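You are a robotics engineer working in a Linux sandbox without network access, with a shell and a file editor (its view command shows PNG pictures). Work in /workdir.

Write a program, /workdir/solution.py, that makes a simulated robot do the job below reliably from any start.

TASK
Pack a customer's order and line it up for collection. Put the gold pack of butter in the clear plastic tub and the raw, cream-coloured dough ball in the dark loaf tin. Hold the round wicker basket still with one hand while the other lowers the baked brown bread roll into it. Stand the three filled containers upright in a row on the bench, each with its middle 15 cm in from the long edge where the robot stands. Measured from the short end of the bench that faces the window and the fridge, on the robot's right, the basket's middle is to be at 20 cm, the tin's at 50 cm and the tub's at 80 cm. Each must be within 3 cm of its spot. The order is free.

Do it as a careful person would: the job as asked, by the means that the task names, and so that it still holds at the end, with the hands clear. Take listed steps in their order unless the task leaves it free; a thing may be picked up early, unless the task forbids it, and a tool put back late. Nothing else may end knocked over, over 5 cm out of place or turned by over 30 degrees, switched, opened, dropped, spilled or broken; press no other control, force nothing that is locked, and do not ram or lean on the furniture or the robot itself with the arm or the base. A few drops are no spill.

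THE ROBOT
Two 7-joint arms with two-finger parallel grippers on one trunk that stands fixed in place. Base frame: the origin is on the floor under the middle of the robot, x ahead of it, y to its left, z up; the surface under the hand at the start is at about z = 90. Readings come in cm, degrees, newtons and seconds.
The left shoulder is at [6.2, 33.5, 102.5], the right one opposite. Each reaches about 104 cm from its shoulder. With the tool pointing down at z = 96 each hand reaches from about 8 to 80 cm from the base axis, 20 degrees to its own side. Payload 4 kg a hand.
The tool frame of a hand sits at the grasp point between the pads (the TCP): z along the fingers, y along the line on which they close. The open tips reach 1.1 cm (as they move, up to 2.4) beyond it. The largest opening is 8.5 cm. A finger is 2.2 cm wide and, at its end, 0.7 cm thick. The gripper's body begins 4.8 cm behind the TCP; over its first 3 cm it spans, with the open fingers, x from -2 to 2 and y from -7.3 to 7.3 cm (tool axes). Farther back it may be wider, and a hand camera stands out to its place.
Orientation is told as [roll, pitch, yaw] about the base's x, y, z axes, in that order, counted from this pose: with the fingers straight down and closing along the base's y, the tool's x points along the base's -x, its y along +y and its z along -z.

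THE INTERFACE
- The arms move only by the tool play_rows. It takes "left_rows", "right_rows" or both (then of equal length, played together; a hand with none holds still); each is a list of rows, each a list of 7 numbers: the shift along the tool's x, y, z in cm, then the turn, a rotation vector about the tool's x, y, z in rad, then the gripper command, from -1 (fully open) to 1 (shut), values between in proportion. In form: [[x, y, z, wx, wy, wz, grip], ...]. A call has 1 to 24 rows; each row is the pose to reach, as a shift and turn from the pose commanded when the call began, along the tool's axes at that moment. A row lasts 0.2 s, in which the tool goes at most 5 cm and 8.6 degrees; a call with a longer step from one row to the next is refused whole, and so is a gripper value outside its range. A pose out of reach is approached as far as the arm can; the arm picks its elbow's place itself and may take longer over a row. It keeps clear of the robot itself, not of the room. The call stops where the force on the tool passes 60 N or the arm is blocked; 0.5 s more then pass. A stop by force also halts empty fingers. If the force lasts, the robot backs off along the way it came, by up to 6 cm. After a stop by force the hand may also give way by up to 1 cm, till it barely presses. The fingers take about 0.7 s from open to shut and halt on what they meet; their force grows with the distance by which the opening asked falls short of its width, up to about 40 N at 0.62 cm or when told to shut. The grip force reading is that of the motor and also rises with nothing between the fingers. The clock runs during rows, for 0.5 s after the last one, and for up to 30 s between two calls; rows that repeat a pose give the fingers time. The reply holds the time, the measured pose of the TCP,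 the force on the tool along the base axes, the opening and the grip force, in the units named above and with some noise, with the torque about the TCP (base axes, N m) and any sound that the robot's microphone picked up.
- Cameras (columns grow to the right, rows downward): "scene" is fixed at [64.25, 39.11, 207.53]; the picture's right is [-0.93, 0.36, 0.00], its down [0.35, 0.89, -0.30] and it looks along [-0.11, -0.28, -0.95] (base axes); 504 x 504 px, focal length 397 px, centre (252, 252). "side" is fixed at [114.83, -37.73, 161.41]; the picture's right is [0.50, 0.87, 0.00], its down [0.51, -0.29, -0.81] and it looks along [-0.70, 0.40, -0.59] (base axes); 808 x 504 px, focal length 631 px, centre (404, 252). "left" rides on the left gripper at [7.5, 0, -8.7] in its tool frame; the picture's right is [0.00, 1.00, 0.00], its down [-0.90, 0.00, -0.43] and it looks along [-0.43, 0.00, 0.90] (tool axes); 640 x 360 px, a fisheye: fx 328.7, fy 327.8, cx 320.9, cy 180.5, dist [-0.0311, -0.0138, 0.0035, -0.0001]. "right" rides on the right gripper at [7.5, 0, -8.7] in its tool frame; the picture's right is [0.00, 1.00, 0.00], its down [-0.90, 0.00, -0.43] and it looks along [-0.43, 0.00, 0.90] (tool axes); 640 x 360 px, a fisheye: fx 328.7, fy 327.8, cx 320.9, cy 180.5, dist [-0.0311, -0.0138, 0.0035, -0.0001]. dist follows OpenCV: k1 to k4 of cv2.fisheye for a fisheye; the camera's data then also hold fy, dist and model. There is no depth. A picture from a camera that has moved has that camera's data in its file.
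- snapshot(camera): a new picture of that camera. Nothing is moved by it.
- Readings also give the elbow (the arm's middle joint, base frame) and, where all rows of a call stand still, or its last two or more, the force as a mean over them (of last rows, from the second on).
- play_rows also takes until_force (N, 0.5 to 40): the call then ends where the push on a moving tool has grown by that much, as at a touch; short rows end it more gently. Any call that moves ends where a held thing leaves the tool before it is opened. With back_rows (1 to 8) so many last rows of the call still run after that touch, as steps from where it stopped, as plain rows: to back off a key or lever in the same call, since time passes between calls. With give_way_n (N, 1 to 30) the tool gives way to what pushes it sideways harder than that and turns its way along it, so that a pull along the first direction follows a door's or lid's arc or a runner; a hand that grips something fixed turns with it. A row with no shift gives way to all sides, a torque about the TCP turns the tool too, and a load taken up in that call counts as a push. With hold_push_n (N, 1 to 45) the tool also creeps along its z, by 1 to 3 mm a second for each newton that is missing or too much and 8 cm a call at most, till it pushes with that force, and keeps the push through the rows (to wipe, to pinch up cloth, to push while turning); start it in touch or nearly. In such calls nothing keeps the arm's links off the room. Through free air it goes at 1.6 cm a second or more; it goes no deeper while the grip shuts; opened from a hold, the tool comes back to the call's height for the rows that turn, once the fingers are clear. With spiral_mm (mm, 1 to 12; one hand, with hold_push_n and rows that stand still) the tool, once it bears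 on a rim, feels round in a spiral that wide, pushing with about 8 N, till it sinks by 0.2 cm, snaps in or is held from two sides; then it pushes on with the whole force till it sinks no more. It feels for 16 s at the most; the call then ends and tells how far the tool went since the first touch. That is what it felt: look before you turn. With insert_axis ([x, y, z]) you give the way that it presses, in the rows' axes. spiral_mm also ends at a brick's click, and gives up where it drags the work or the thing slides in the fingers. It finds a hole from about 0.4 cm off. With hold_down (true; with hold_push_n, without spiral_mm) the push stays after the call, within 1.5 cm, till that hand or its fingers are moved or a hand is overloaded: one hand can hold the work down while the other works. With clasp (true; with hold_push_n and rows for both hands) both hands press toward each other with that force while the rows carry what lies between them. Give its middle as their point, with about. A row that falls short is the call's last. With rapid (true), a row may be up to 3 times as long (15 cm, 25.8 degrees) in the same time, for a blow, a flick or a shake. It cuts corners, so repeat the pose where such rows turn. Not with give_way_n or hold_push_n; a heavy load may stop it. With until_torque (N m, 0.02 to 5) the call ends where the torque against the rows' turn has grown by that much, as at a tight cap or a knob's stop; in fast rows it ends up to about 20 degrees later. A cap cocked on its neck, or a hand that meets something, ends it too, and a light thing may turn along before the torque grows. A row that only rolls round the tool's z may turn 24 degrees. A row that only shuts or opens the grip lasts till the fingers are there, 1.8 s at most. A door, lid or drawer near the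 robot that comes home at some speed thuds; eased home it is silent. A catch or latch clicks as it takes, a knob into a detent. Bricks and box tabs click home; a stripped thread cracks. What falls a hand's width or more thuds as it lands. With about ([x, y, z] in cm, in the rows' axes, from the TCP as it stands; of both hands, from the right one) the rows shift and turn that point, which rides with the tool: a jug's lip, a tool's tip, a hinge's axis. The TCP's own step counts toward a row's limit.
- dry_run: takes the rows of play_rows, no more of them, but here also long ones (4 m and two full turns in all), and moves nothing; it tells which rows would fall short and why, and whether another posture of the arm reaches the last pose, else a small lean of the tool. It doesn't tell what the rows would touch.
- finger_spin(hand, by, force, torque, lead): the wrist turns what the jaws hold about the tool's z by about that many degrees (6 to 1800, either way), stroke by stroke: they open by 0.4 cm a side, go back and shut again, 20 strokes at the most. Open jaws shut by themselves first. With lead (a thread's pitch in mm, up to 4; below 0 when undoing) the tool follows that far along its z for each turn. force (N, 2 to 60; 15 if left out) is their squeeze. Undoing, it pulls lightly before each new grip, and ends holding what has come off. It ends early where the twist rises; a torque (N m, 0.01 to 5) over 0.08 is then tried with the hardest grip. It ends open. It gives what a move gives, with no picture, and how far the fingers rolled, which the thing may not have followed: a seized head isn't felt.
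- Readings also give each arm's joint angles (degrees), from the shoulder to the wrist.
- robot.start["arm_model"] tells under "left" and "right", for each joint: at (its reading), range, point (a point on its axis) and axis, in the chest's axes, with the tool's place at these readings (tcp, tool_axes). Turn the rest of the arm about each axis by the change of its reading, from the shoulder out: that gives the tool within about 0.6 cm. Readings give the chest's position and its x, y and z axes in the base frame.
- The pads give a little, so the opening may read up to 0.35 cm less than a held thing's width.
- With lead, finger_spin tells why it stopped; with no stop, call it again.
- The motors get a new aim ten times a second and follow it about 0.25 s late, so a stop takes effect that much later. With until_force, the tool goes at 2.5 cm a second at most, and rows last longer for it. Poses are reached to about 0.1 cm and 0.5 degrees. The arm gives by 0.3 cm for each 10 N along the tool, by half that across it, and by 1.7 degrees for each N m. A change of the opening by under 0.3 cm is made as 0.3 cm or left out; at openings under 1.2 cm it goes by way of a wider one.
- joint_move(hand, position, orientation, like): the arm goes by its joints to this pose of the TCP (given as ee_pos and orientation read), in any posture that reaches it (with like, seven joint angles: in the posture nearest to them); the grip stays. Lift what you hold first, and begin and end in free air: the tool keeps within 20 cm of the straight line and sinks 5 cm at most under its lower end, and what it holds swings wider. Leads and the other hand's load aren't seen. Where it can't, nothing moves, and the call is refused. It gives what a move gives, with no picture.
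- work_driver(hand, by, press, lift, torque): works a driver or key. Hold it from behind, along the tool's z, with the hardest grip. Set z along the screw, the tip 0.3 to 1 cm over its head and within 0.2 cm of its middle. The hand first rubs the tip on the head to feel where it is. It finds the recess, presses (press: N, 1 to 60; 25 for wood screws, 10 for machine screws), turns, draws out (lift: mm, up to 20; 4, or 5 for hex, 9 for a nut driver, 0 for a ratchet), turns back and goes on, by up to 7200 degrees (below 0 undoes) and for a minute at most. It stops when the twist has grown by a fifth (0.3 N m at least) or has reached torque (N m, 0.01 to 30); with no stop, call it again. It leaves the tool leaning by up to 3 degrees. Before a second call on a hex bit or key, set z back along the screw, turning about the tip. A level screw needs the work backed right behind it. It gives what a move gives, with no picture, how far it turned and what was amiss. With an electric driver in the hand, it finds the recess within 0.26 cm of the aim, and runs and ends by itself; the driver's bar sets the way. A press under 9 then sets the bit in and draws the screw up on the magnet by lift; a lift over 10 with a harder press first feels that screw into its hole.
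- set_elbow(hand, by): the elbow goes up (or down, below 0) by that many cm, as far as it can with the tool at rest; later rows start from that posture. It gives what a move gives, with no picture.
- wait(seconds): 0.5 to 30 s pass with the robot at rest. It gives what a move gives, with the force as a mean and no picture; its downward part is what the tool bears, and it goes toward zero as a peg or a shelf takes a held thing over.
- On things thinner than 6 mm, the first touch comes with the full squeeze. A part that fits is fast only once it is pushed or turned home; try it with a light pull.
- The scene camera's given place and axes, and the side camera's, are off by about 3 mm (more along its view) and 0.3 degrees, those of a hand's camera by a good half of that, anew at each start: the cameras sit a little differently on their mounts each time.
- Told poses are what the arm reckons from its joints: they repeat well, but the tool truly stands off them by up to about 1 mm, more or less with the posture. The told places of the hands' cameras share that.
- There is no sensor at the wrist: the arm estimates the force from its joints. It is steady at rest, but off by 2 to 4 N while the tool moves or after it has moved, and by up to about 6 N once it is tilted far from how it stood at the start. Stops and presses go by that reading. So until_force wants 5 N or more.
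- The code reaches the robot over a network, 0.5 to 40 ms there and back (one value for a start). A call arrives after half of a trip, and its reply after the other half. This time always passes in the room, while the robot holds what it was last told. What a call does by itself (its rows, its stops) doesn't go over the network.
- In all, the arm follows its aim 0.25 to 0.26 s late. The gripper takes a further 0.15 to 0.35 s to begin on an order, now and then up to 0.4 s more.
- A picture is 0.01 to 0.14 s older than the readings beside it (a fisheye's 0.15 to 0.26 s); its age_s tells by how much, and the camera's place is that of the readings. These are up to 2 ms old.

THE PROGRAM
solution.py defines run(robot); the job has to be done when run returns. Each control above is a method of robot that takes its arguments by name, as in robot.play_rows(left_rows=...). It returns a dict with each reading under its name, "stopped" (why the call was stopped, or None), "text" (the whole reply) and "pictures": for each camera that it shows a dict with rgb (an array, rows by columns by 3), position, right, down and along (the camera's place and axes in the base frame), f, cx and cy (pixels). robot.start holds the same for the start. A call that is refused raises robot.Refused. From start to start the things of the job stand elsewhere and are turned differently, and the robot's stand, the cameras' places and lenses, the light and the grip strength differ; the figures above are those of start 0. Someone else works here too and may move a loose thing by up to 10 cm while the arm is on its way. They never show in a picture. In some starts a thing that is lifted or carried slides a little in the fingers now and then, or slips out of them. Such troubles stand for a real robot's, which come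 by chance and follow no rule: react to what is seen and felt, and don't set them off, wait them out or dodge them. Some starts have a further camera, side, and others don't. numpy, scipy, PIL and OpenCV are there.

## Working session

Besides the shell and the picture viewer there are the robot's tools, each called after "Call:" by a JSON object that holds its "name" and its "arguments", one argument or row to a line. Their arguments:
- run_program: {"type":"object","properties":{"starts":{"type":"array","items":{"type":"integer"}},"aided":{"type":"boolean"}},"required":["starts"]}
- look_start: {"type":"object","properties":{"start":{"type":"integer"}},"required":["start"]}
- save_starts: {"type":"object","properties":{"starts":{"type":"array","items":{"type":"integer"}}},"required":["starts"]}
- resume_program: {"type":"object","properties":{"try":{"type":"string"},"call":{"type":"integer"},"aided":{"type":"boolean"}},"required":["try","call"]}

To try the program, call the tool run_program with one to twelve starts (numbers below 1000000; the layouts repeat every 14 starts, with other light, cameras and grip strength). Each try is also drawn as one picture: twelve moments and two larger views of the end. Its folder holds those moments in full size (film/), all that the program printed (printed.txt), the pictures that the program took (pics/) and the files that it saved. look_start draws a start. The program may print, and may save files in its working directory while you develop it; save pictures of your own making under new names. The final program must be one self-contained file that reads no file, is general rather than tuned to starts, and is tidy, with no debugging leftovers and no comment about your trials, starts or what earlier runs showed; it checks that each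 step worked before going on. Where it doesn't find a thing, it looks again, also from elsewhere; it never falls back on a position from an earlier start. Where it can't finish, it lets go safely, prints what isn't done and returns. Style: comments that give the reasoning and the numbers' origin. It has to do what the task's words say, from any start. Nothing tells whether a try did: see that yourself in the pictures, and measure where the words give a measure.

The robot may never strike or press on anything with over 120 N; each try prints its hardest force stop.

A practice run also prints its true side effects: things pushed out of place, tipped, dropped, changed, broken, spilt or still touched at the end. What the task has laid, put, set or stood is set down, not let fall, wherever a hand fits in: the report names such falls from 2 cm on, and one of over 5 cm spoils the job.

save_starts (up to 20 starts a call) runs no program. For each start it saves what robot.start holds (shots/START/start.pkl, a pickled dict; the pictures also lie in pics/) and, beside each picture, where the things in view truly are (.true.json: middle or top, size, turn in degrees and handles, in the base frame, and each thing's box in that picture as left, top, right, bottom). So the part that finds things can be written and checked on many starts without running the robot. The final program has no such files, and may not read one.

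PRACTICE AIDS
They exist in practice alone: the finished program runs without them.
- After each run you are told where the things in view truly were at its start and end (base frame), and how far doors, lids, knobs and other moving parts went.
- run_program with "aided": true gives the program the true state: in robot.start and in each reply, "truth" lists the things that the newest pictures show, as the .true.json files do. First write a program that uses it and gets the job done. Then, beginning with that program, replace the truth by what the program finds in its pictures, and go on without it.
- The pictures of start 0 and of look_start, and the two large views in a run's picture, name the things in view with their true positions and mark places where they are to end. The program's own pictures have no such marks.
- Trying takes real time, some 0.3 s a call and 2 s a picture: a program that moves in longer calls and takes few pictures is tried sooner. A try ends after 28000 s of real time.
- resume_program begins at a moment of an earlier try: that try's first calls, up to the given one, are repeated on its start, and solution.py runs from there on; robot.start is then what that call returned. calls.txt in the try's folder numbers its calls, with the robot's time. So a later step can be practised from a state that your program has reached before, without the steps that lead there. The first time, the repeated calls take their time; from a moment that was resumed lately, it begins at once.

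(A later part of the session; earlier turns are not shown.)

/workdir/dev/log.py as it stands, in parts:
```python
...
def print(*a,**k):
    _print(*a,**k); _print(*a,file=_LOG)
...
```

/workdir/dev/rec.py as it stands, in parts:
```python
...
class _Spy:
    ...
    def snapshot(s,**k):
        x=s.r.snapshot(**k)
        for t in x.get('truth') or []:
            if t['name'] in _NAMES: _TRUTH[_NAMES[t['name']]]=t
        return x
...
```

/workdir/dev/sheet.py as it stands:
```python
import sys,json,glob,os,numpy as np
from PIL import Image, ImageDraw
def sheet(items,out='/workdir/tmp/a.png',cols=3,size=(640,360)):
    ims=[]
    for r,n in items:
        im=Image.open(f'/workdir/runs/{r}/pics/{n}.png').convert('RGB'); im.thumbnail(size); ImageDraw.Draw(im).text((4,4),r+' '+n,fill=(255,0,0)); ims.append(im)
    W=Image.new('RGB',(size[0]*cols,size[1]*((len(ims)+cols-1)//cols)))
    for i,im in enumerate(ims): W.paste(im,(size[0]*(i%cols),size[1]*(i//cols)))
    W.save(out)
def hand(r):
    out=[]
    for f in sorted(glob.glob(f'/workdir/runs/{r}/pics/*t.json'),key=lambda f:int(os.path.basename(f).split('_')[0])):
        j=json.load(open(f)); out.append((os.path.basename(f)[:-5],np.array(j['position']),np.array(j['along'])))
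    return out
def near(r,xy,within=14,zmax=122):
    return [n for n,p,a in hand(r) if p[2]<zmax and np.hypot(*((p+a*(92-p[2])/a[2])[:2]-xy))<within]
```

View /workdir/tmp/a.png

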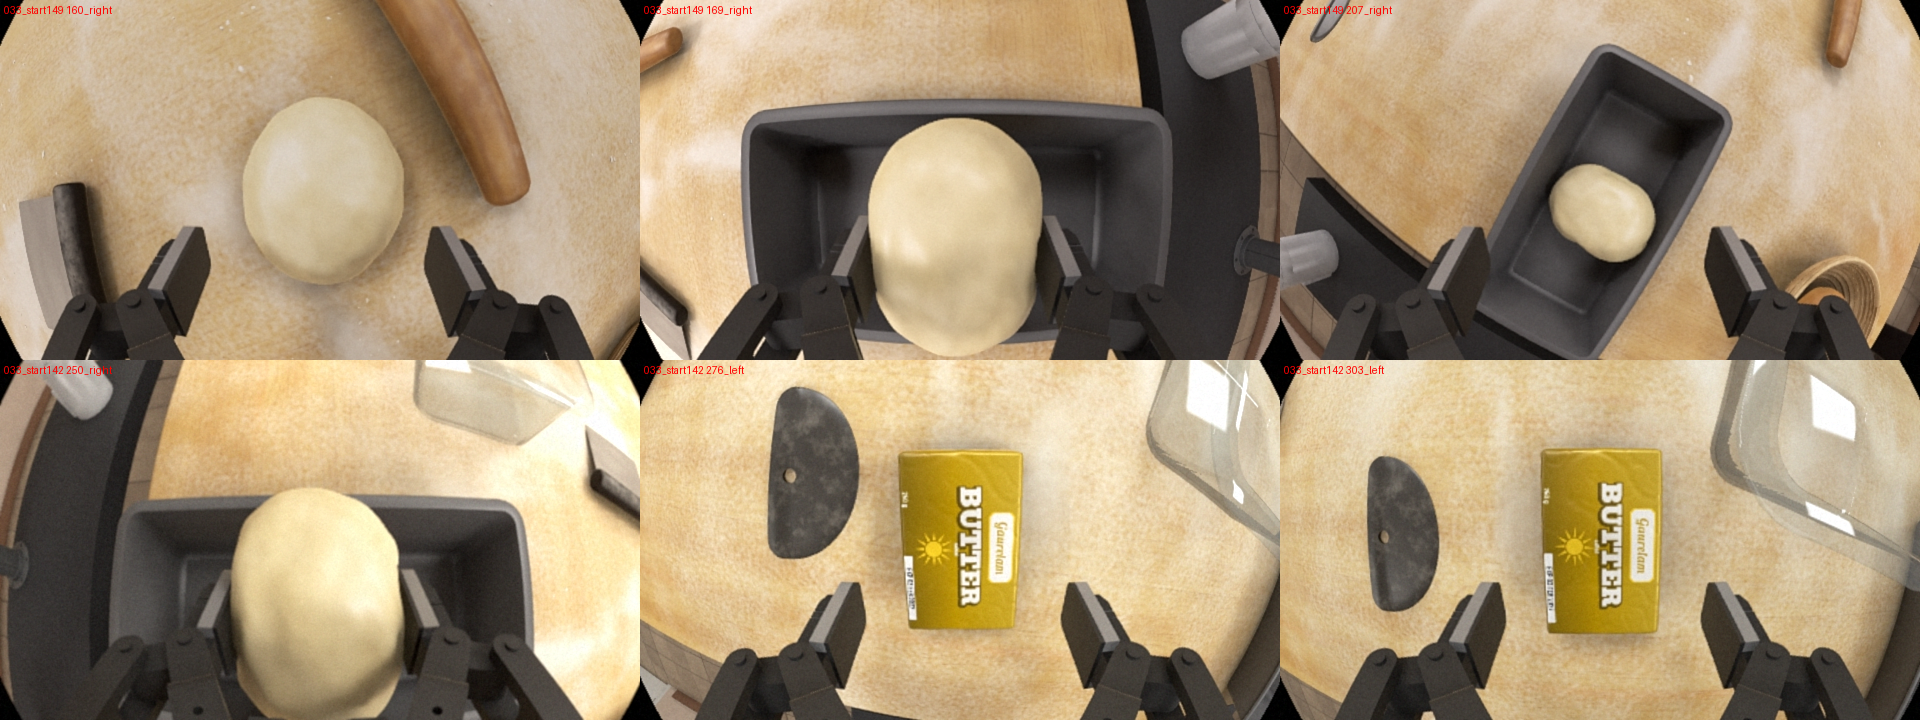

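Call:
{"name": "run_program", "arguments": {
  "starts": [152,153,154,155,156,157,158,159,160,161,162,163]
}}

```text
start 152: the program ran to its end; ended at 403 s after 278 calls; force stops 0; side effects: none; picture: runs/034_start152/film.png
truly, at the start (base frame, cm): butter pack middle [33.4, 25.2, 92.0], turned -99.0 degrees; dough tub middle [62.0, 27.0, 95.0], turned 180.0 degrees; bench top top [91.0, 53.0, 90.0], turned 180.0 degrees; dough ball middle [73.2, -7.9, 92.1]; loaf tin middle [46.2, 4.3, 93.5], turned 180.0 degrees; proving basket middle [55.2, -28.8, 93.2], turned 86.0 degrees; bread roll middle [49.5, -8.8, 92.3]
truly, at the end (base frame, cm): butter pack middle [39.5, 29.1, 92.4], turned -89.0 degrees; dough tub middle [39.6, 29.1, 95.0], turned -180.0 degrees; bench top top [91.0, 53.0, 90.0], turned 180.0 degrees; dough ball middle [40.5, -0.6, 92.7]; loaf tin middle [40.0, -0.6, 93.5], turned -179.0 degrees; proving basket middle [40.0, -31.4, 93.2], turned 80.0 degrees; bread roll middle [40.2, -31.3, 92.9]; bowl scraper middle [45.0, 49.7, 90.2], turned 180.0 degrees
Trying anew: stopped in row 4 (left hand): the held thing left the tool; the commanded pose is now the measured one.

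start 153: the program ran to its end; ended at 414 s after 285 calls; force stops 0; side effects: none; picture: runs/034_start153/film.png
truly, at the start (base frame, cm): butter pack middle [51.9, 28.0, 92.0], turned 113.0 degrees; dough tub middle [67.0, 22.0, 95.0], turned 180.0 degrees; dough ball middle [78.2, -12.9, 92.1]; loaf tin middle [57.1, -17.8, 93.5], turned 180.0 degrees; proving basket middle [60.0, -37.7, 93.2], turned 88.0 degrees; bread roll middle [38.4, -37.3, 92.3]
truly, at the end (base frame, cm): butter pack middle [44.7, 24.0, 92.4], turned 90.0 degrees; dough tub middle [44.7, 24.1, 95.0], turned -180.0 degrees; bench top top [96.0, 48.0, 90.0], turned 180.0 degrees; dough ball middle [45.0, -6.0, 92.7]; loaf tin middle [44.9, -5.9, 93.5], turned -180.0 degrees; proving basket middle [44.4, -35.7, 93.2], turned 87.0 degrees; bread roll middle [44.2, -36.0, 92.9]; bowl scraper middle [50.0, 44.7, 90.2], turned 180.0 degrees
Trying anew: the basket stands otherwise than was planned for.
Trying anew: there is no room to take the dough as planned.

start 154: the program ran to its end; ended at 380 s after 271 calls; force stops 0; side effects: none; picture: runs/034_start154/film.png
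truly, at the start (base frame, cm): butter pack middle [47.1, 59.6, 92.0], turned 167.0 degrees; dough tub middle [63.3, 31.8, 95.0], turned -91.0 degrees; bench top top [91.0, 53.0, 90.0], turned 180.0 degrees; dough ball middle [73.2, -7.9, 92.1]; loaf tin middle [52.5, -2.7, 93.5], turned 180.0 degrees; proving basket middle [57.0, -23.0, 93.2], turned 180.0 degrees; bread roll middle [39.7, -31.1, 92.3]
truly, at the end (base frame, cm): butter pack middle [40.4, 29.5, 92.4], turned 177.0 degrees; dough tub middle [40.3, 29.5, 95.0], turned -90.0 degrees; bench top top [91.0, 53.0, 90.0], turned 180.0 degrees; dough ball middle [40.6, -0.2, 92.8]; loaf tin middle [40.4, -0.3, 93.5], turned 180.0 degrees; proving basket middle [39.8, -30.2, 93.2], turned -178.0 degrees; bread roll middle [40.0, -29.8, 92.9]; bowl scraper middle [45.0, 49.7, 90.2], turned 180.0 degrees
truly, parts that move: kitchen scale tare button slides from 0 (shut) to 2 (open) mm: -0 at the start, -0 to -0 on the way, -0 at the end
Trying anew: stopped in row 7 (left hand): the held thing left the tool; the commanded pose is now the measured one.

start 155: the program ran to its end; ended at 379 s after 267 calls; force stops 0; side effects: none; picture: runs/034_start155/film.png
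truly, at the start (base frame, cm): butter pack middle [42.6, 50.6, 92.0], turned 84.0 degrees; dough tub middle [62.5, 22.4, 95.0], turned 106.0 degrees; bench top top [91.0, 43.0, 90.0], turned 180.0 degrees; dough ball middle [73.2, -17.9, 92.1]; loaf tin middle [46.9, -9.8, 93.5], turned 180.0 degrees; proving basket middle [55.3, -33.4, 93.2], turned 91.0 degrees; bread roll middle [36.6, -34.2, 92.3]; bowl scraper middle [45.0, 39.7, 90.2], turned 180.0 degrees
truly, at the end (base frame, cm): butter pack middle [40.1, 18.8, 92.4], turned -1.0 degrees; dough tub middle [40.0, 18.6, 95.0], turned 90.0 degrees; bench top top [91.0, 43.0, 90.0], turned 180.0 degrees; dough ball middle [40.1, -11.4, 92.7]; loaf tin middle [39.8, -11.5, 93.5], turned 180.0 degrees; proving basket middle [39.8, -41.0, 93.2], turned 93.0 degrees; bread roll middle [39.4, -41.2, 92.9]; bowl scraper middle [45.0, 39.7, 90.2], turned 180.0 degrees
Trying anew: the tub stands otherwise than was planned for.

start 156: the program ran to its end; ended at 412 s after 282 calls; force stops 0; side effects: none; picture: runs/034_start156/film.png
truly, at the start (base frame, cm): butter pack middle [53.2, 34.6, 92.0], turned -170.0 degrees; dough tub middle [65.3, 16.6, 95.0], turned 78.0 degrees; dough ball middle [83.2, -12.9, 92.1]; loaf tin middle [57.0, -2.0, 93.5], turned 180.0 degrees; proving basket middle [60.9, -30.7, 93.2], turned -166.0 degrees; bread roll middle [42.1, -31.1, 92.3]
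truly, at the end (base frame, cm): butter pack middle [49.9, 23.5, 92.4], turned -180.0 degrees; dough tub middle [49.8, 23.6, 95.0], turned 90.0 degrees; dough ball middle [50.0, -6.6, 92.7]; loaf tin middle [50.0, -6.5, 93.5], turned -180.0 degrees; proving basket middle [50.3, -35.8, 93.2], turned -161.0 degrees; bread roll middle [51.0, -36.1, 92.9]; bowl scraper middle [55.0, 44.7, 90.2], turned 180.0 degrees
Trying anew: stopped in row 8 (left hand): the held thing left the tool; the commanded pose is now the measured one.

start 157: the program ran to its end; ended at 346 s after 247 calls; force stops 0; side effects: none; picture: runs/034_start157/film.png
truly, at the start (base frame, cm): butter pack middle [42.2, 19.0, 92.0], turned 111.0 degrees; dough tub middle [64.5, 31.5, 95.0], turned -92.0 degrees; bench top top [96.0, 48.0, 90.0], turned -180.0 degrees; dough ball middle [78.2, -12.9, 92.1]; loaf tin middle [52.0, -2.9, 93.5], turned -180.0 degrees; proving basket middle [61.0, -20.4, 93.2], turned -4.0 degrees; bread roll middle [37.7, -34.2, 92.3]; bowl scraper middle [50.0, 44.7, 90.2], turned -180.0 degrees
truly, at the end (base frame, cm): butter pack middle [45.2, 23.9, 92.4], turned -179.0 degrees; dough tub middle [45.3, 23.9, 95.0], turned -90.0 degrees; bench top top [96.0, 48.0, 90.0], turned -180.0 degrees; dough ball middle [45.5, -6.0, 92.7]; loaf tin middle [45.5, -6.0, 93.5], turned 180.0 degrees; proving basket middle [45.4, -35.4, 93.2], turned -1.0 degrees; bread roll middle [45.7, -35.6, 92.9]; bowl scraper middle [50.0, 44.7, 90.2], turned -180.0 degrees

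start 158: the program ran to its end; ended at 400 s after 274 calls; force stops 0; side effects: none; picture: runs/034_start158/film.png
truly, at the start (base frame, cm): butter pack middle [45.4, 35.1, 92.0], turned 135.0 degrees; dough tub middle [66.2, 26.2, 95.0], turned -4.0 degrees; bench top top [96.0, 48.0, 90.0], turned 180.0 degrees; dough ball middle [78.2, -12.9, 92.1]; loaf tin middle [54.8, -1.1, 93.5], turned 180.0 degrees; proving basket middle [57.4, -25.2, 93.2], turned 166.0 degrees; bread roll middle [36.1, -39.9, 92.3]; bowl scraper middle [50.0, 44.7, 90.2], turned 180.0 degrees
truly, at the end (base frame, cm): butter pack middle [45.0, 24.1, 92.4], turned 90.0 degrees; dough tub middle [44.9, 24.0, 95.0], turned 0.0 degrees; bench top top [96.0, 48.0, 90.0], turned 180.0 degrees; dough ball middle [45.1, -6.1, 92.8]; loaf tin middle [45.1, -5.9, 93.5], turned 180.0 degrees; proving basket middle [45.3, -36.5, 93.2], turned 159.0 degrees; bread roll middle [45.7, -36.2, 92.9]; bowl scraper middle [50.0, 44.7, 90.2], turned 180.0 degrees
Trying anew: stopped in row 6 (left hand): the held thing left the tool; the commanded pose is now the measured one.

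start 159: the program ran to its end; ended at 405 s after 272 calls; force stops 0; side effects: none; picture: runs/034_start159/film.png
truly, at the start (base frame, cm): butter pack middle [46.0, 49.4, 92.0], turned -6.0 degrees; dough tub middle [70.4, 24.5, 95.0], turned 67.0 degrees; bench top top [101.0, 43.0, 90.0], turned 180.0 degrees; dough ball middle [83.2, -17.9, 92.1]; loaf tin middle [53.7, -0.3, 93.5], turned 180.0 degrees; proving basket middle [62.3, -31.4, 93.2], turned -164.0 degrees; bread roll middle [40.0, -46.6, 92.3]
truly, at the end (base frame, cm): butter pack middle [50.1, 18.9, 92.4], turned 0.0 degrees; dough tub middle [50.0, 18.9, 95.0], turned 90.0 degrees; bench top top [101.0, 43.0, 90.0], turned 180.0 degrees; dough ball middle [50.1, -11.2, 92.7]; loaf tin middle [50.1, -11.2, 93.5], turned -180.0 degrees; proving basket middle [50.0, -41.1, 93.2], turned -164.0 degrees; bread roll middle [49.8, -41.2, 92.9]; bowl scraper middle [55.0, 39.7, 90.2], turned 180.0 degrees
truly, parts that move: kitchen scale tare button slides from 0 (shut) to 2 (open) mm: -0 at the start, -0 to -0 on the way, -0 at the end
Trying anew: the tin stands otherwise than was planned for.

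start 160: the program ran to its end; ended at 371 s after 250 calls; force stops 0; side effects: none; picture: runs/034_start160/film.png
truly, at the start (base frame, cm): butter pack middle [43.1, 29.0, 92.0], turned 138.0 degrees; dough tub middle [67.0, 22.0, 95.0], turned 180.0 degrees; dough ball middle [78.2, -12.9, 92.1]; loaf tin middle [56.0, -7.5, 93.5], turned 180.0 degrees; proving basket middle [64.6, -39.0, 93.2], turned 74.0 degrees; bread roll middle [37.1, -41.1, 92.3]
truly, at the end (base frame, cm): butter pack middle [45.0, 24.0, 92.4], turned 91.0 degrees; dough tub middle [45.0, 24.1, 95.0], turned 180.0 degrees; bench top top [96.0, 48.0, 90.0], turned 180.0 degrees; dough ball middle [44.8, -6.2, 92.7]; loaf tin middle [45.0, -6.1, 93.5], turned -180.0 degrees; proving basket middle [45.3, -35.9, 93.2], turned 79.0 degrees; bread roll middle [44.8, -36.1, 92.9]; bowl scraper middle [50.0, 44.7, 90.2], turned 180.0 degrees

start 161: the program ran to its end; ended at 425 s after 302 calls; force stops 0; side effects: none; picture: runs/034_start161/film.png
truly, at the start (base frame, cm): butter pack middle [55.4, 11.1, 92.0], turned 161.0 degrees; dough tub middle [72.0, 17.0, 95.0], turned 180.0 degrees; bench top top [101.0, 43.0, 90.0], turned 180.0 degrees; dough ball middle [83.2, -17.9, 92.1]; loaf tin middle [57.9, -13.4, 93.5], turned 180.0 degrees; proving basket middle [67.4, -44.3, 93.2], turned 22.0 degrees; bread roll middle [41.3, -28.2, 92.3]
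truly, at the end (base frame, cm): butter pack middle [49.8, 19.3, 92.4], turned 91.0 degrees; dough tub middle [49.9, 19.4, 95.0], turned 180.0 degrees; bench top top [101.0, 43.0, 90.0], turned 180.0 degrees; dough ball middle [49.9, -10.8, 92.7]; loaf tin middle [50.1, -10.8, 93.5], turned 180.0 degrees; proving basket middle [50.6, -41.2, 93.2], turned 12.0 degrees; bread roll middle [49.1, -40.4, 93.0]; bowl scraper middle [55.0, 39.7, 90.2], turned 180.0 degrees
Trying anew: stopped in row 7 (right hand): the held thing left the tool; the commanded pose is now the measured one.

start 162: the program ran to its end; ended at 423 s after 292 calls; force stops 0; side effects: none; picture: runs/034_start162/film.png
truly, at the start (base frame, cm): butter pack middle [64.1, 34.6, 92.0], turned 179.0 degrees; dough tub middle [62.0, 22.0, 95.0], turned 180.0 degrees; dough ball middle [73.2, -12.9, 92.1]; loaf tin middle [44.7, 0.8, 93.5], turned 180.0 degrees; proving basket middle [55.2, -18.0, 93.2], turned -165.0 degrees; bread roll middle [37.0, -24.6, 92.3]; bowl scraper middle [45.0, 44.7, 90.2], turned 180.0 degrees
truly, at the end (base frame, cm): butter pack middle [40.0, 24.1, 92.4], turned 88.0 degrees; dough tub middle [40.1, 24.2, 95.0], turned 180.0 degrees; bench top top [91.0, 48.0, 90.0], turned 180.0 degrees; dough ball middle [40.4, -5.5, 92.7]; loaf tin middle [40.0, -5.6, 93.5], turned -180.0 degrees; proving basket middle [39.2, -35.7, 93.2], turned -166.0 degrees; bread roll middle [39.1, -36.0, 92.9]; bowl scraper middle [45.0, 44.7, 90.2], turned 180.0 degrees
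Trying anew: the basket stands otherwise than was planned for.
Trying anew: stopped in row 1 (right hand): the held thing left the tool; the commanded pose is now the measured one.

start 163: the program ran to its end; ended at 350 s after 250 calls; force stops 0; side effects: none; picture: runs/034_start163/film.png
truly, at the start (base frame, cm): butter pack middle [63.5, 41.4, 92.0], turned 144.0 degrees; dough tub middle [67.2, 23.1, 95.0], turned -99.0 degrees; bench top top [96.0, 43.0, 90.0], turned 180.0 degrees; dough ball middle [78.2, -17.9, 92.1]; loaf tin middle [56.8, -7.2, 93.5], turned 180.0 degrees; proving basket middle [61.1, -28.1, 93.2], turned 90.0 degrees; bread roll middle [40.3, -32.3, 92.3]; bowl scraper middle [50.0, 39.7, 90.2], turned 180.0 degrees
truly, at the end (base frame, cm): butter pack middle [45.4, 19.8, 92.4], turned 178.0 degrees; dough tub middle [45.4, 19.8, 95.0], turned -90.0 degrees; bench top top [96.0, 43.0, 90.0], turned 180.0 degrees; dough ball middle [45.5, -10.2, 92.7]; loaf tin middle [45.3, -10.3, 93.5], turned 180.0 degrees; proving basket middle [45.4, -39.7, 93.2], turned 97.0 degrees; bread roll middle [45.8, -40.2, 92.9]; bowl scraper middle [50.0, 39.7, 90.2], turned 180.0 degrees
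```

```bash
cd /workdir/dev; python3 - <<'E'
from sheet import *
for s in (152,154,156,158,161,162):
    r='034_start%d'%s
    print(r,' '.join('%s(%d,%d,%d)'%(n[:5],*p.round()) for n,p,a in hand(r) if p[2]<121.5)); print()
E
```

```text
034_start152 025_r(76,-8,121) 037_r(55,-45,117) 041_r(56,-43,110) 052_l(49,8,111) 056_l(49,4,102) 071_l(52,-10,109) 090_r(49,-44,117) 094_r(51,-43,110) 108_r(34,-46,117) 121_l(54,18,117) 125_l(54,16,110) 138_l(47,13,117) 148_l(40,2,117) 152_l(71,-6,117) 156_l(74,-9,109) 165_l(40,-4,113) 173_l(40,2,117) 185_l(62,34,116) 189_l(35,32,116) 193_l(34,32,109) 214_l(62,34,116) 218_l(39,32,116) 222_l(38,32,109) 230_l(62,35,115) 238_l(62,35,116) 250_l(51,35,121) 254_l(52,35,114) 267_l(29,37,121)

034_start154 025_r(76,-7,121) 037_l(51,-8,117) 041_l(52,-10,110) 052_r(35,-47,111) 056_r(36,-44,102) 071_r(60,-39,111) 090_r(51,-38,117) 094_r(52,-37,110) 108_r(34,-45,117) 121_l(60,11,116) 125_l(60,9,110) 138_l(48,14,117) 148_l(41,2,117) 152_l(71,-6,117) 156_l(74,-9,109) 175_l(40,2,117) 179_l(72,-6,117) 183_l(74,-8,109) 192_l(41,-3,113) 200_l(41,2,117) 210_l(53,24,121) 214_l(54,24,114) 227_l(30,22,121) 237_l(48,29,116) 241_l(54,58,116) 245_l(54,58,109) 253_l(48,29,115) 261_l(48,29,116)

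034_start156 026_r(83,-14,121) 039_l(59,-16,118) 043_l(62,-18,112) 055_r(34,-46,111) 059_r(36,-42,102) 074_r(58,-47,111) 093_r(45,-33,117) 097_r(47,-33,110) 111_r(34,-39,117) 124_r(64,-16,117) 128_r(65,-13,110) 141_r(58,-21,117) 151_r(50,-18,117) 156_r(74,-7,117) 160_r(80,-11,108) 169_r(50,-7,113) 177_r(50,-17,117) 187_l(69,16,117) 191_l(58,35,116) 195_l(59,36,110) 214_l(70,16,117) 218_l(57,35,116) 222_l(58,35,110) 230_l(71,15,116) 238_l(70,16,117) 248_l(54,12,121) 252_l(54,11,114) 264_l(40,16,121)

034_start158 025_r(82,-13,121) 037_l(57,-10,117) 041_l(58,-11,110) 053_r(28,-55,111) 057_r(30,-51,102) 072_r(60,-41,111) 091_r(51,-40,117) 095_r(53,-39,110) 109_r(39,-51,117) 122_l(62,13,117) 126_l(62,10,110) 139_l(53,8,117) 149_r(45,-9,117) 153_r(76,-12,117) 157_r(79,-14,108) 166_r(45,-3,113) 174_r(45,-9,117) 185_l(67,34,116) 189_l(40,40,116) 193_l(40,40,109) 213_l(66,19,116) 217_l(51,30,116) 221_l(51,30,109) 229_l(66,19,115) 237_l(66,19,116) 247_l(55,20,121) 251_l(56,19,114) 264_l(34,16,121)

034_start161 026_r(83,-18,121) 038_r(53,-37,117) 042_r(55,-37,110) 056_r(36,-33,117) 067_r(60,-54,117) 071_r(59,-52,110) 081_l(24,-18,110) 085_l(29,-21,101) 100_l(33,-27,108) 115_r(65,-28,117) 119_r(65,-25,110) 133_r(57,-25,117) 143_r(50,-17,117) 148_r(77,-15,117) 152_r(82,-18,108) 173_r(50,-17,117) 178_r(77,-14,117) 182_r(81,-17,108) 191_r(50,-10,113) 199_r(50,-17,117) 209_l(61,10,121) 213_l(62,10,114) 226_l(57,16,121) 236_l(68,22,118) 240_l(57,11,117) 244_l(58,10,110) 252_l(68,18,117) 260_l(68,22,118) 271_l(57,31,121) 275_l(59,31,114) 287_l(39,27,121)

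034_start162 025_r(76,-12,121) 037_l(44,-6,117) 041_l(46,-7,110) 059_l(55,-12,117) 063_l(56,-13,110) 074_r(37,-41,111) 078_r(37,-37,102) 092_r(58,-43,111) 110_r(60,-12,117) 114_r(61,-14,110) 128_r(45,-21,117) 138_l(52,15,117) 142_l(52,12,110) 155_l(47,8,117) 167_r(40,-3,117) 171_r(71,-11,117) 175_r(74,-14,109) 184_r(40,-9,113) 232_l(51,29,121) 236_l(52,30,114) 249_l(29,32,121) 261_l(40,17,116) 265_l(72,34,116) 269_l(72,34,109) 277_l(40,17,115) 285_l(40,17,116)
```

```bash
cd /workdir/dev; python3 - <<'E'
from sheet import *
import os
print([f for f in sorted(os.listdir('/workdir/runs/034_start162/pics')) if f.endswith('png') and '170'<f<'215'])
sheet([('034_start162',n) for n in ('175_right','184_right','185_scene')]+[('034_start154','192_right' if 0 else '192_left'),('034_start161','191_right'),('034_start158','166_right')],cols=3)
E
sed -n 160,200p ../runs/034_start162/calls.txt | tr '\n' ';'; echo;  sed -n 135,160p ../runs/033_start149/calls.txt | tr '\n' ';'; grep -h -A12 "STEP . dough>tin" ../runs/031_start2[03]/log.txt >/dev/null; for r in 031_start20 031_start23 031_start24 031_start25; do sed -n '/STEP . dough>tin/,/STEP . [bt]/p' ../runs/$r/log.txt | grep "^  \." | awk '{print}' | sed -E 's/J \[.*\] *(\{|$)/ \1/' | sed -n 6,14p | cut -c1-130; echo; done
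```

```text
['171_right.png', '172_scene.png', '175_right.png', '176_scene.png', '184_right.png', '185_scene.png', '195_scene.png', '196_side.png', '197_left.png', '198_right.png', '201_left.png', '204_left.png', '209_right.png', '212_right.png']
160 240.8 s play_rows;161 242.7 s play_rows;162 246.0 s play_rows;163 247.0 s wait;164 247.1 s snapshot;165 247.1 s snapshot;166 248.2 s play_rows;167 249.2 s wait;168 251.2 s play_rows;169 253.5 s play_rows;170 254.6 s play_rows;171 259.9 s play_rows;172 263.0 s play_rows;173 264.1 s wait;174 264.1 s snapshot;175 264.1 s snapshot;176 264.1 s snapshot;177 264.2 s snapshot;178 271.9 s play_rows;179 272.9 s wait;180 272.9 s snapshot;181 275.6 s play_rows;182 276.6 s wait;183 276.7 s snapshot;184 278.5 s play_rows;185 280.4 s play_rows;186 281.4 s wait;187 281.4 s snapshot;188 284.1 s play_rows;189 285.1 s wait;190 285.1 s snapshot;191 286.7 s play_rows;192 287.7 s wait;193 287.7 s snapshot;194 287.8 s snapshot;195 287.8 s snapshot;196 287.8 s snapshot;197 299.8 s play_rows;198 300.8 s wait;199 300.8 s snapshot;200 305.3 s play_rows;
135 217.1 s snapshot;136 217.2 s snapshot;137 219.1 s play_rows;138 220.2 s wait;139 220.2 s snapshot;140 220.2 s snapshot;141 222.0 s play_rows;142 225.0 s play_rows;143 226.7 s play_rows;144 228.5 s play_rows;145 231.8 s play_rows;146 232.8 s wait;147 232.9 s snapshot;148 232.9 s snapshot;149 233.9 s play_rows;150 236.1 s play_rows;151 237.1 s wait;152 239.1 s play_rows;153 241.4 s play_rows;154 242.9 s play_rows;155 248.3 s play_rows;156 251.7 s play_rows;157 252.8 s wait;158 252.8 s snapshot;159 252.8 s snapshot;160 252.9 s snapshot;  . 288.4 r 7 [78.31, -12.98, 91.96] F [1.7, 1.8, 4.0] o 8.53 0.1  {'until_force': 6.0}  
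  . 290.6 r 6 [77.9, -12.74, 92.77] F [2.8, 1.4, 5.8] o 6.08 5.5  
  . 292.8 r 7 [77.92, -12.79, 101.85] F [1.5, 2.3, 1.9] o 6.0 2.6  
  . 297.1 r 19 [45.02, -7.01, 101.78] F [2.4, -1.9, -2.4] o 5.95 1.6  
  . 299.2 r 1 [44.99, -6.96, 101.82] F [2.0, -1.4, -1.8] o 5.95 0.9  
  . 303.0 r 9 [45.07, -7.03, 93.89] F [1.9, -2.5, 2.3] o 6.0 1.9  {'until_force': 6.0}  
  . 305.1 r 6 [45.07, -7.03, 93.88] F [1.7, -2.3, 2.0] o 8.47 0.1  
  . 307.2 r 8 [45.08, -14.65, 106.0] F [1.2, -0.3, 1.8] o 8.47 0.1  
  . 307.9 r 1 [44.97, -14.84, 105.99] F [1.5, -0.5, 1.4] o 8.47 0.0  

  . 267.2 r 7 [78.34, -18.07, 91.98] F [-3.6, 0.6, 0.7] o 8.53 0.0  {'until_force': 6.0}  
  . 268.9 r 6 [78.14, -17.92, 92.75] F [-3.7, 0.0, -0.9] o 6.16 5.1  
  . 271.0 r 7 [78.06, -17.92, 101.81] F [-3.8, 1.8, -3.9] o 6.08 1.8  
  . 274.3 r 14 [45.11, -11.77, 101.88] F [-1.6, 2.3, -3.5] o 6.08 1.5  
  . 276.3 r 1 [45.12, -11.69, 101.87] F [-1.3, 1.7, -3.5] o 6.08 1.4  
  . 280.0 r 9 [45.1, -11.69, 93.78] F [-1.4, 0.7, 1.8] o 6.08 2.3  {'until_force': 6.0}  
  . 282.3 r 6 [45.09, -11.6, 93.76] F [-0.7, 2.1, 1.1] o 8.53 0.0  
  . 284.2 r 7 [45.08, -6.18, 106.01] F [-4.1, 2.5, -0.9] o 8.53 0.0  
  . 284.9 r 1 [45.07, -6.08, 105.99] F [-4.0, 2.0, -0.8] o 8.53 0.1  

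  . 261.6 r 7 [73.25, -12.97, 91.94] F [0.5, -1.1, 2.4] o 8.52 0.2  {'until_force': 6.0}  
  . 263.8 r 6 [72.98, -12.72, 92.67] F [2.1, -1.7, 2.2] o 6.08 4.5  
  . 265.7 r 7 [73.02, -12.84, 101.86] F [0.0, 0.9, -3.3] o 6.01 1.9  
  . 269.2 r 14 [40.29, -5.49, 101.78] F [2.2, -0.8, -1.9] o 6.01 1.0  
  . 271.2 r 1 [40.28, -5.54, 101.9] F [2.1, -1.3, -1.3] o 6.01 0.7  
  . 275.0 r 10 [40.25, -5.66, 93.8] F [0.9, -1.9, 1.2] o 6.01 2.1  {'until_force': 6.0}  
  . 277.1 r 6 [40.25, -5.66, 93.8] F [0.9, -2.5, 1.5] o 8.52 0.0  
  . 279.1 r 7 [40.32, -0.11, 106.0] F [0.8, -2.8, 0.6] o 8.52 0.1  
  . 279.8 r 1 [40.35, 0.0, 105.98] F [0.3, -3.3, 0.3] o 8.52 0.2  

  . 269.2 r 7 [73.09, -13.04, 91.93] F [1.1, 1.6, 0.7] o 8.51 0.1  {'until_force': 6.0}  
  . 272.3 r 6 [72.81, -12.81, 92.62] F [-1.3, 1.5, 1.0] o 6.07 1.9  
  . 274.2 r 7 [72.84, -12.85, 101.8] F [0.8, 0.3, -2.5] o 6.05 1.4  
  . 277.5 r 14 [40.12, -5.43, 102.0] F [1.0, 1.4, -1.4] o 6.05 1.0  
  . 279.5 r 1 [40.14, -5.37, 101.85] F [0.9, 0.0, -3.0] o 6.05 1.7  
  . 283.2 r 9 [40.24, -5.33, 93.77] F [-0.1, 2.0, -1.3] o 6.05 1.8  {'until_force': 6.0}  
  . 285.5 r 6 [40.24, -5.33, 93.77] F [0.0, 1.9, -0.2] o 8.51 0.0  
  . 287.4 r 7 [40.16, 0.17, 106.01] F [1.7, 0.6, 0.0] o 8.51 0.1  
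  . 288.1 r 1 [40.26, 0.25, 106.01] F [0.5, 0.2, 0.7] o 8.51 0.1  
```

View /workdir/tmp/a.png

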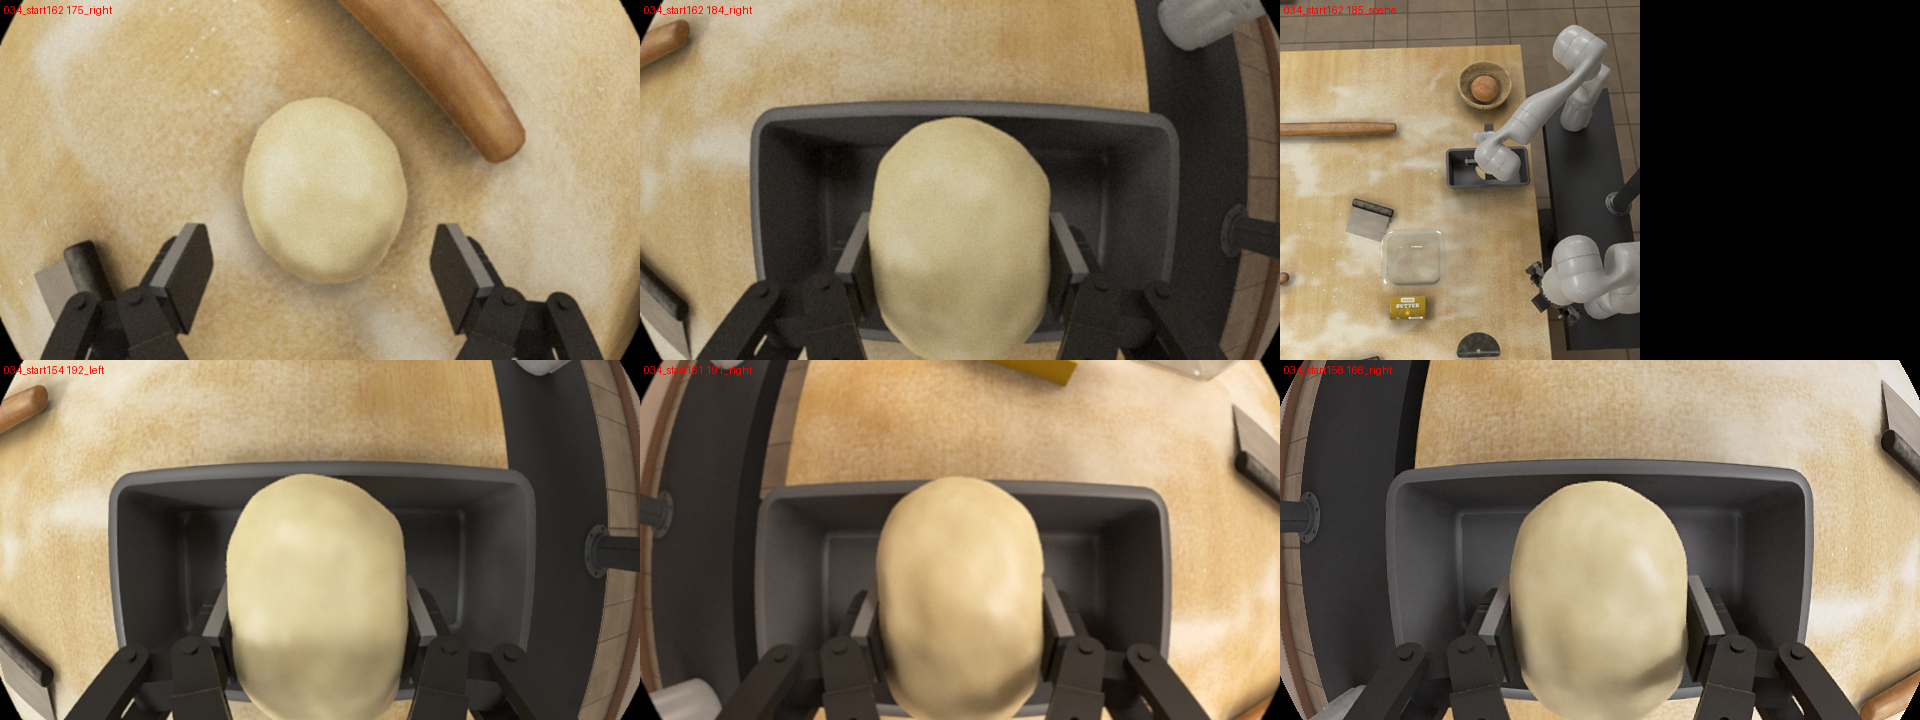

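```bash
cd /workdir; cat > solution.py <<'E'
def run(robot):
    r=robot.start
    def show(r,t): print(t,r['time'],r['right_ee_pos'],r['right_opening'],r['right_finger_force'],r['right_wrist_force'],r['stopped'],[v for k,v in r.items() if 'sound' in k or 'heard' in k])
    g=1-2*6.0/8.5
    for i in range(8):
        r=robot.wait(seconds=0.5); show(r,'wait')
        if i in(0,2,4,7): robot.snapshot(camera='right')
    r=robot.play_rows(right_rows=[[0,0.1,0,0,0,0,g]]); show(r,'row'); print(r['text'])
    r=robot.wait(seconds=0.5); show(r,'wait'); robot.snapshot(camera='right')
E
```

```text
(no output)
```

Call:
{"name": "resume_program", "arguments": {
  "try": "034_start162",
  "call": 162
}}

```text
start 162: the program ran to its end; ended at 256 s after 15 calls; force stops 0; side effects: none; picture: runs/035_start162/film.png
truly, at the start (base frame, cm): butter pack middle [64.1, 34.6, 92.0], turned 179.0 degrees; dough tub middle [62.0, 22.0, 95.0], turned 180.0 degrees; dough ball middle [73.2, -12.9, 92.1]; loaf tin middle [44.7, 0.8, 93.5], turned 180.0 degrees; proving basket middle [55.2, -18.0, 93.2], turned -165.0 degrees; bread roll middle [37.0, -24.6, 92.3]; bowl scraper middle [45.0, 44.7, 90.2], turned 180.0 degrees
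truly, at the end (base frame, cm): butter pack middle [64.1, 34.6, 92.0], turned 179.0 degrees; dough tub middle [62.0, 22.0, 95.0], turned 180.0 degrees; dough ball middle [40.4, -5.5, 92.7]; loaf tin middle [40.0, -5.6, 93.5], turned -180.0 degrees; proving basket middle [39.2, -35.7, 93.2], turned -166.0 degrees; bread roll middle [39.1, -36.0, 92.9]; bowl scraper middle [45.0, 44.7, 90.2], turned 180.0 degrees; dough scraper middle [76.4, 8.1, 90.8], turned 161.0 degrees
wait 247.0 [40.18, -5.36, 102.05] 6.08 2.0 [0.5, -2.1, -2.4] None []
wait 248.1 [40.19, -5.34, 102.09] 6.08 0.2 [0.1, -1.5, 0.0] None []
wait 249.1 [40.18, -5.34, 102.04] 6.08 0.1 [0.0, -1.5, 0.0] None []
wait 250.1 [40.18, -5.35, 102.05] 6.08 0.1 [0.1, -1.5, 0.0] None []
wait 251.2 [40.18, -5.34, 102.05] 6.08 0.0 [0.2, -1.5, -0.1] None []
wait 252.2 [40.18, -5.35, 102.05] 6.08 0.0 [0.2, -1.6, -0.1] None []
wait 253.2 [40.18, -5.34, 102.05] 6.08 0.0 [0.1, -1.6, 0.0] None []
wait 254.2 [40.18, -5.35, 102.05] 6.08 0.1 [0.1, -1.5, 0.0] None []
row 254.8 [40.08, -5.36, 102.04] 6.08 0.0 [0.2, -1.7, -0.2] stopped in row 1 (right hand): the held thing left the tool; the commanded pose is now the measured one []
time: 254.8
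left_ee_pos: [29.95, 36.95, 121.47]
left_orientation: [0.0, 0.3, 35.2]
left_wrist_force: [1.2, -0.7, 0.1]
left_wrist_torque: [0.23, 0.07, 0.11]
left_opening: 8.52
left_finger_force: 0.0
left_joint angles: [6.3, -8.7, 12.5, 83.1, 1.8, 105.6, 151.4]
left_elbow: [-0.1, 34.2, 144.1]
right_ee_pos: [40.08, -5.36, 102.04]
right_orientation: [0.3, 24.1, 91.2]
right_wrist_force: [0.2, -1.7, -0.2]
right_wrist_torque: [0.16, 0.25, 0.01]
right_opening: 6.08
right_finger_force: 0.0
right_joint angles: [51.2, 31.9, 2.5, 72.7, 14.5, 93.7, -139.0]
right_elbow: [20.4, -15.99, 138.2]
right joints allow a turn about the tool's z of: [40.0, -350.0]
chest position: [-0.01, 0.0, 102.48]
chest axes: [[1.0, 0.0, 0.0], [0.0, 1.0, 0.0], [0.0, 0.0, 1.0]]
stopped in row 1 (right hand): the held thing left the tool; the commanded pose is now the measured one
wait 255.8 [40.07, -5.34, 102.06] 6.08 0.0 [0.1, -1.6, -0.1] None []
```

```bash
cd /workdir; ls; ls tmp | head -50; ls runs | tail -30; cat dev/mk.sh; cat solution.py | head -60
```

```text
dev
pics
runs
shots
solution.py
src
start0
tmp
a.png
a_basket.png
a_tin.png
a_tub.png
ends_022.png
final_a.py
final_b.py
final_d.py
g1.pkl
h1.pkl
m1.pkl
mc1.txt
mc2.txt
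mc3.txt
mc4.txt
meas.py
o1.txt
o2.txt
solution_dev_017.py
src_b
src_c
src_d
src_v1
u1.txt
u2.txt
x.py
032_start26
032_start30
032_start35
032_start40
032_start41
033_start140
033_start141
033_start142
033_start143
033_start144
033_start145
033_start146
033_start147
033_start148
033_start149
033_start150
033_start151
034_start152
034_start153
034_start154
034_start155
034_start156
034_start157
034_start158
034_start159
034_start160
034_start161
034_start162
034_start163
035_start162
cd /workdir
P="src/p0_head.py src/p1_arm.py src/p3a_view.py src/p3b_match.py src/p3c_sight.py src/p2_plan.py src/p4_job.py"
case $1 in
 dev) cat $P dev/log.py dev/rec.py $2 > solution.py;;
 final) cat $P > solution.py;;
esac
python3 -c "import ast;ast.parse(open('solution.py').read())"; wc -l solution.py
def run(robot):
    r=robot.start
    def show(r,t): print(t,r['time'],r['right_ee_pos'],r['right_opening'],r['right_finger_force'],r['right_wrist_force'],r['stopped'],[v for k,v in r.items() if 'sound' in k or 'heard' in k])
    g=1-2*6.0/8.5
    for i in range(8):
        r=robot.wait(seconds=0.5); show(r,'wait')
        if i in(0,2,4,7): robot.snapshot(camera='right')
    r=robot.play_rows(right_rows=[[0,0.1,0,0,0,0,g]]); show(r,'row'); print(r['text'])
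    r=robot.wait(seconds=0.5); show(r,'wait'); robot.snapshot(camera='right')
```

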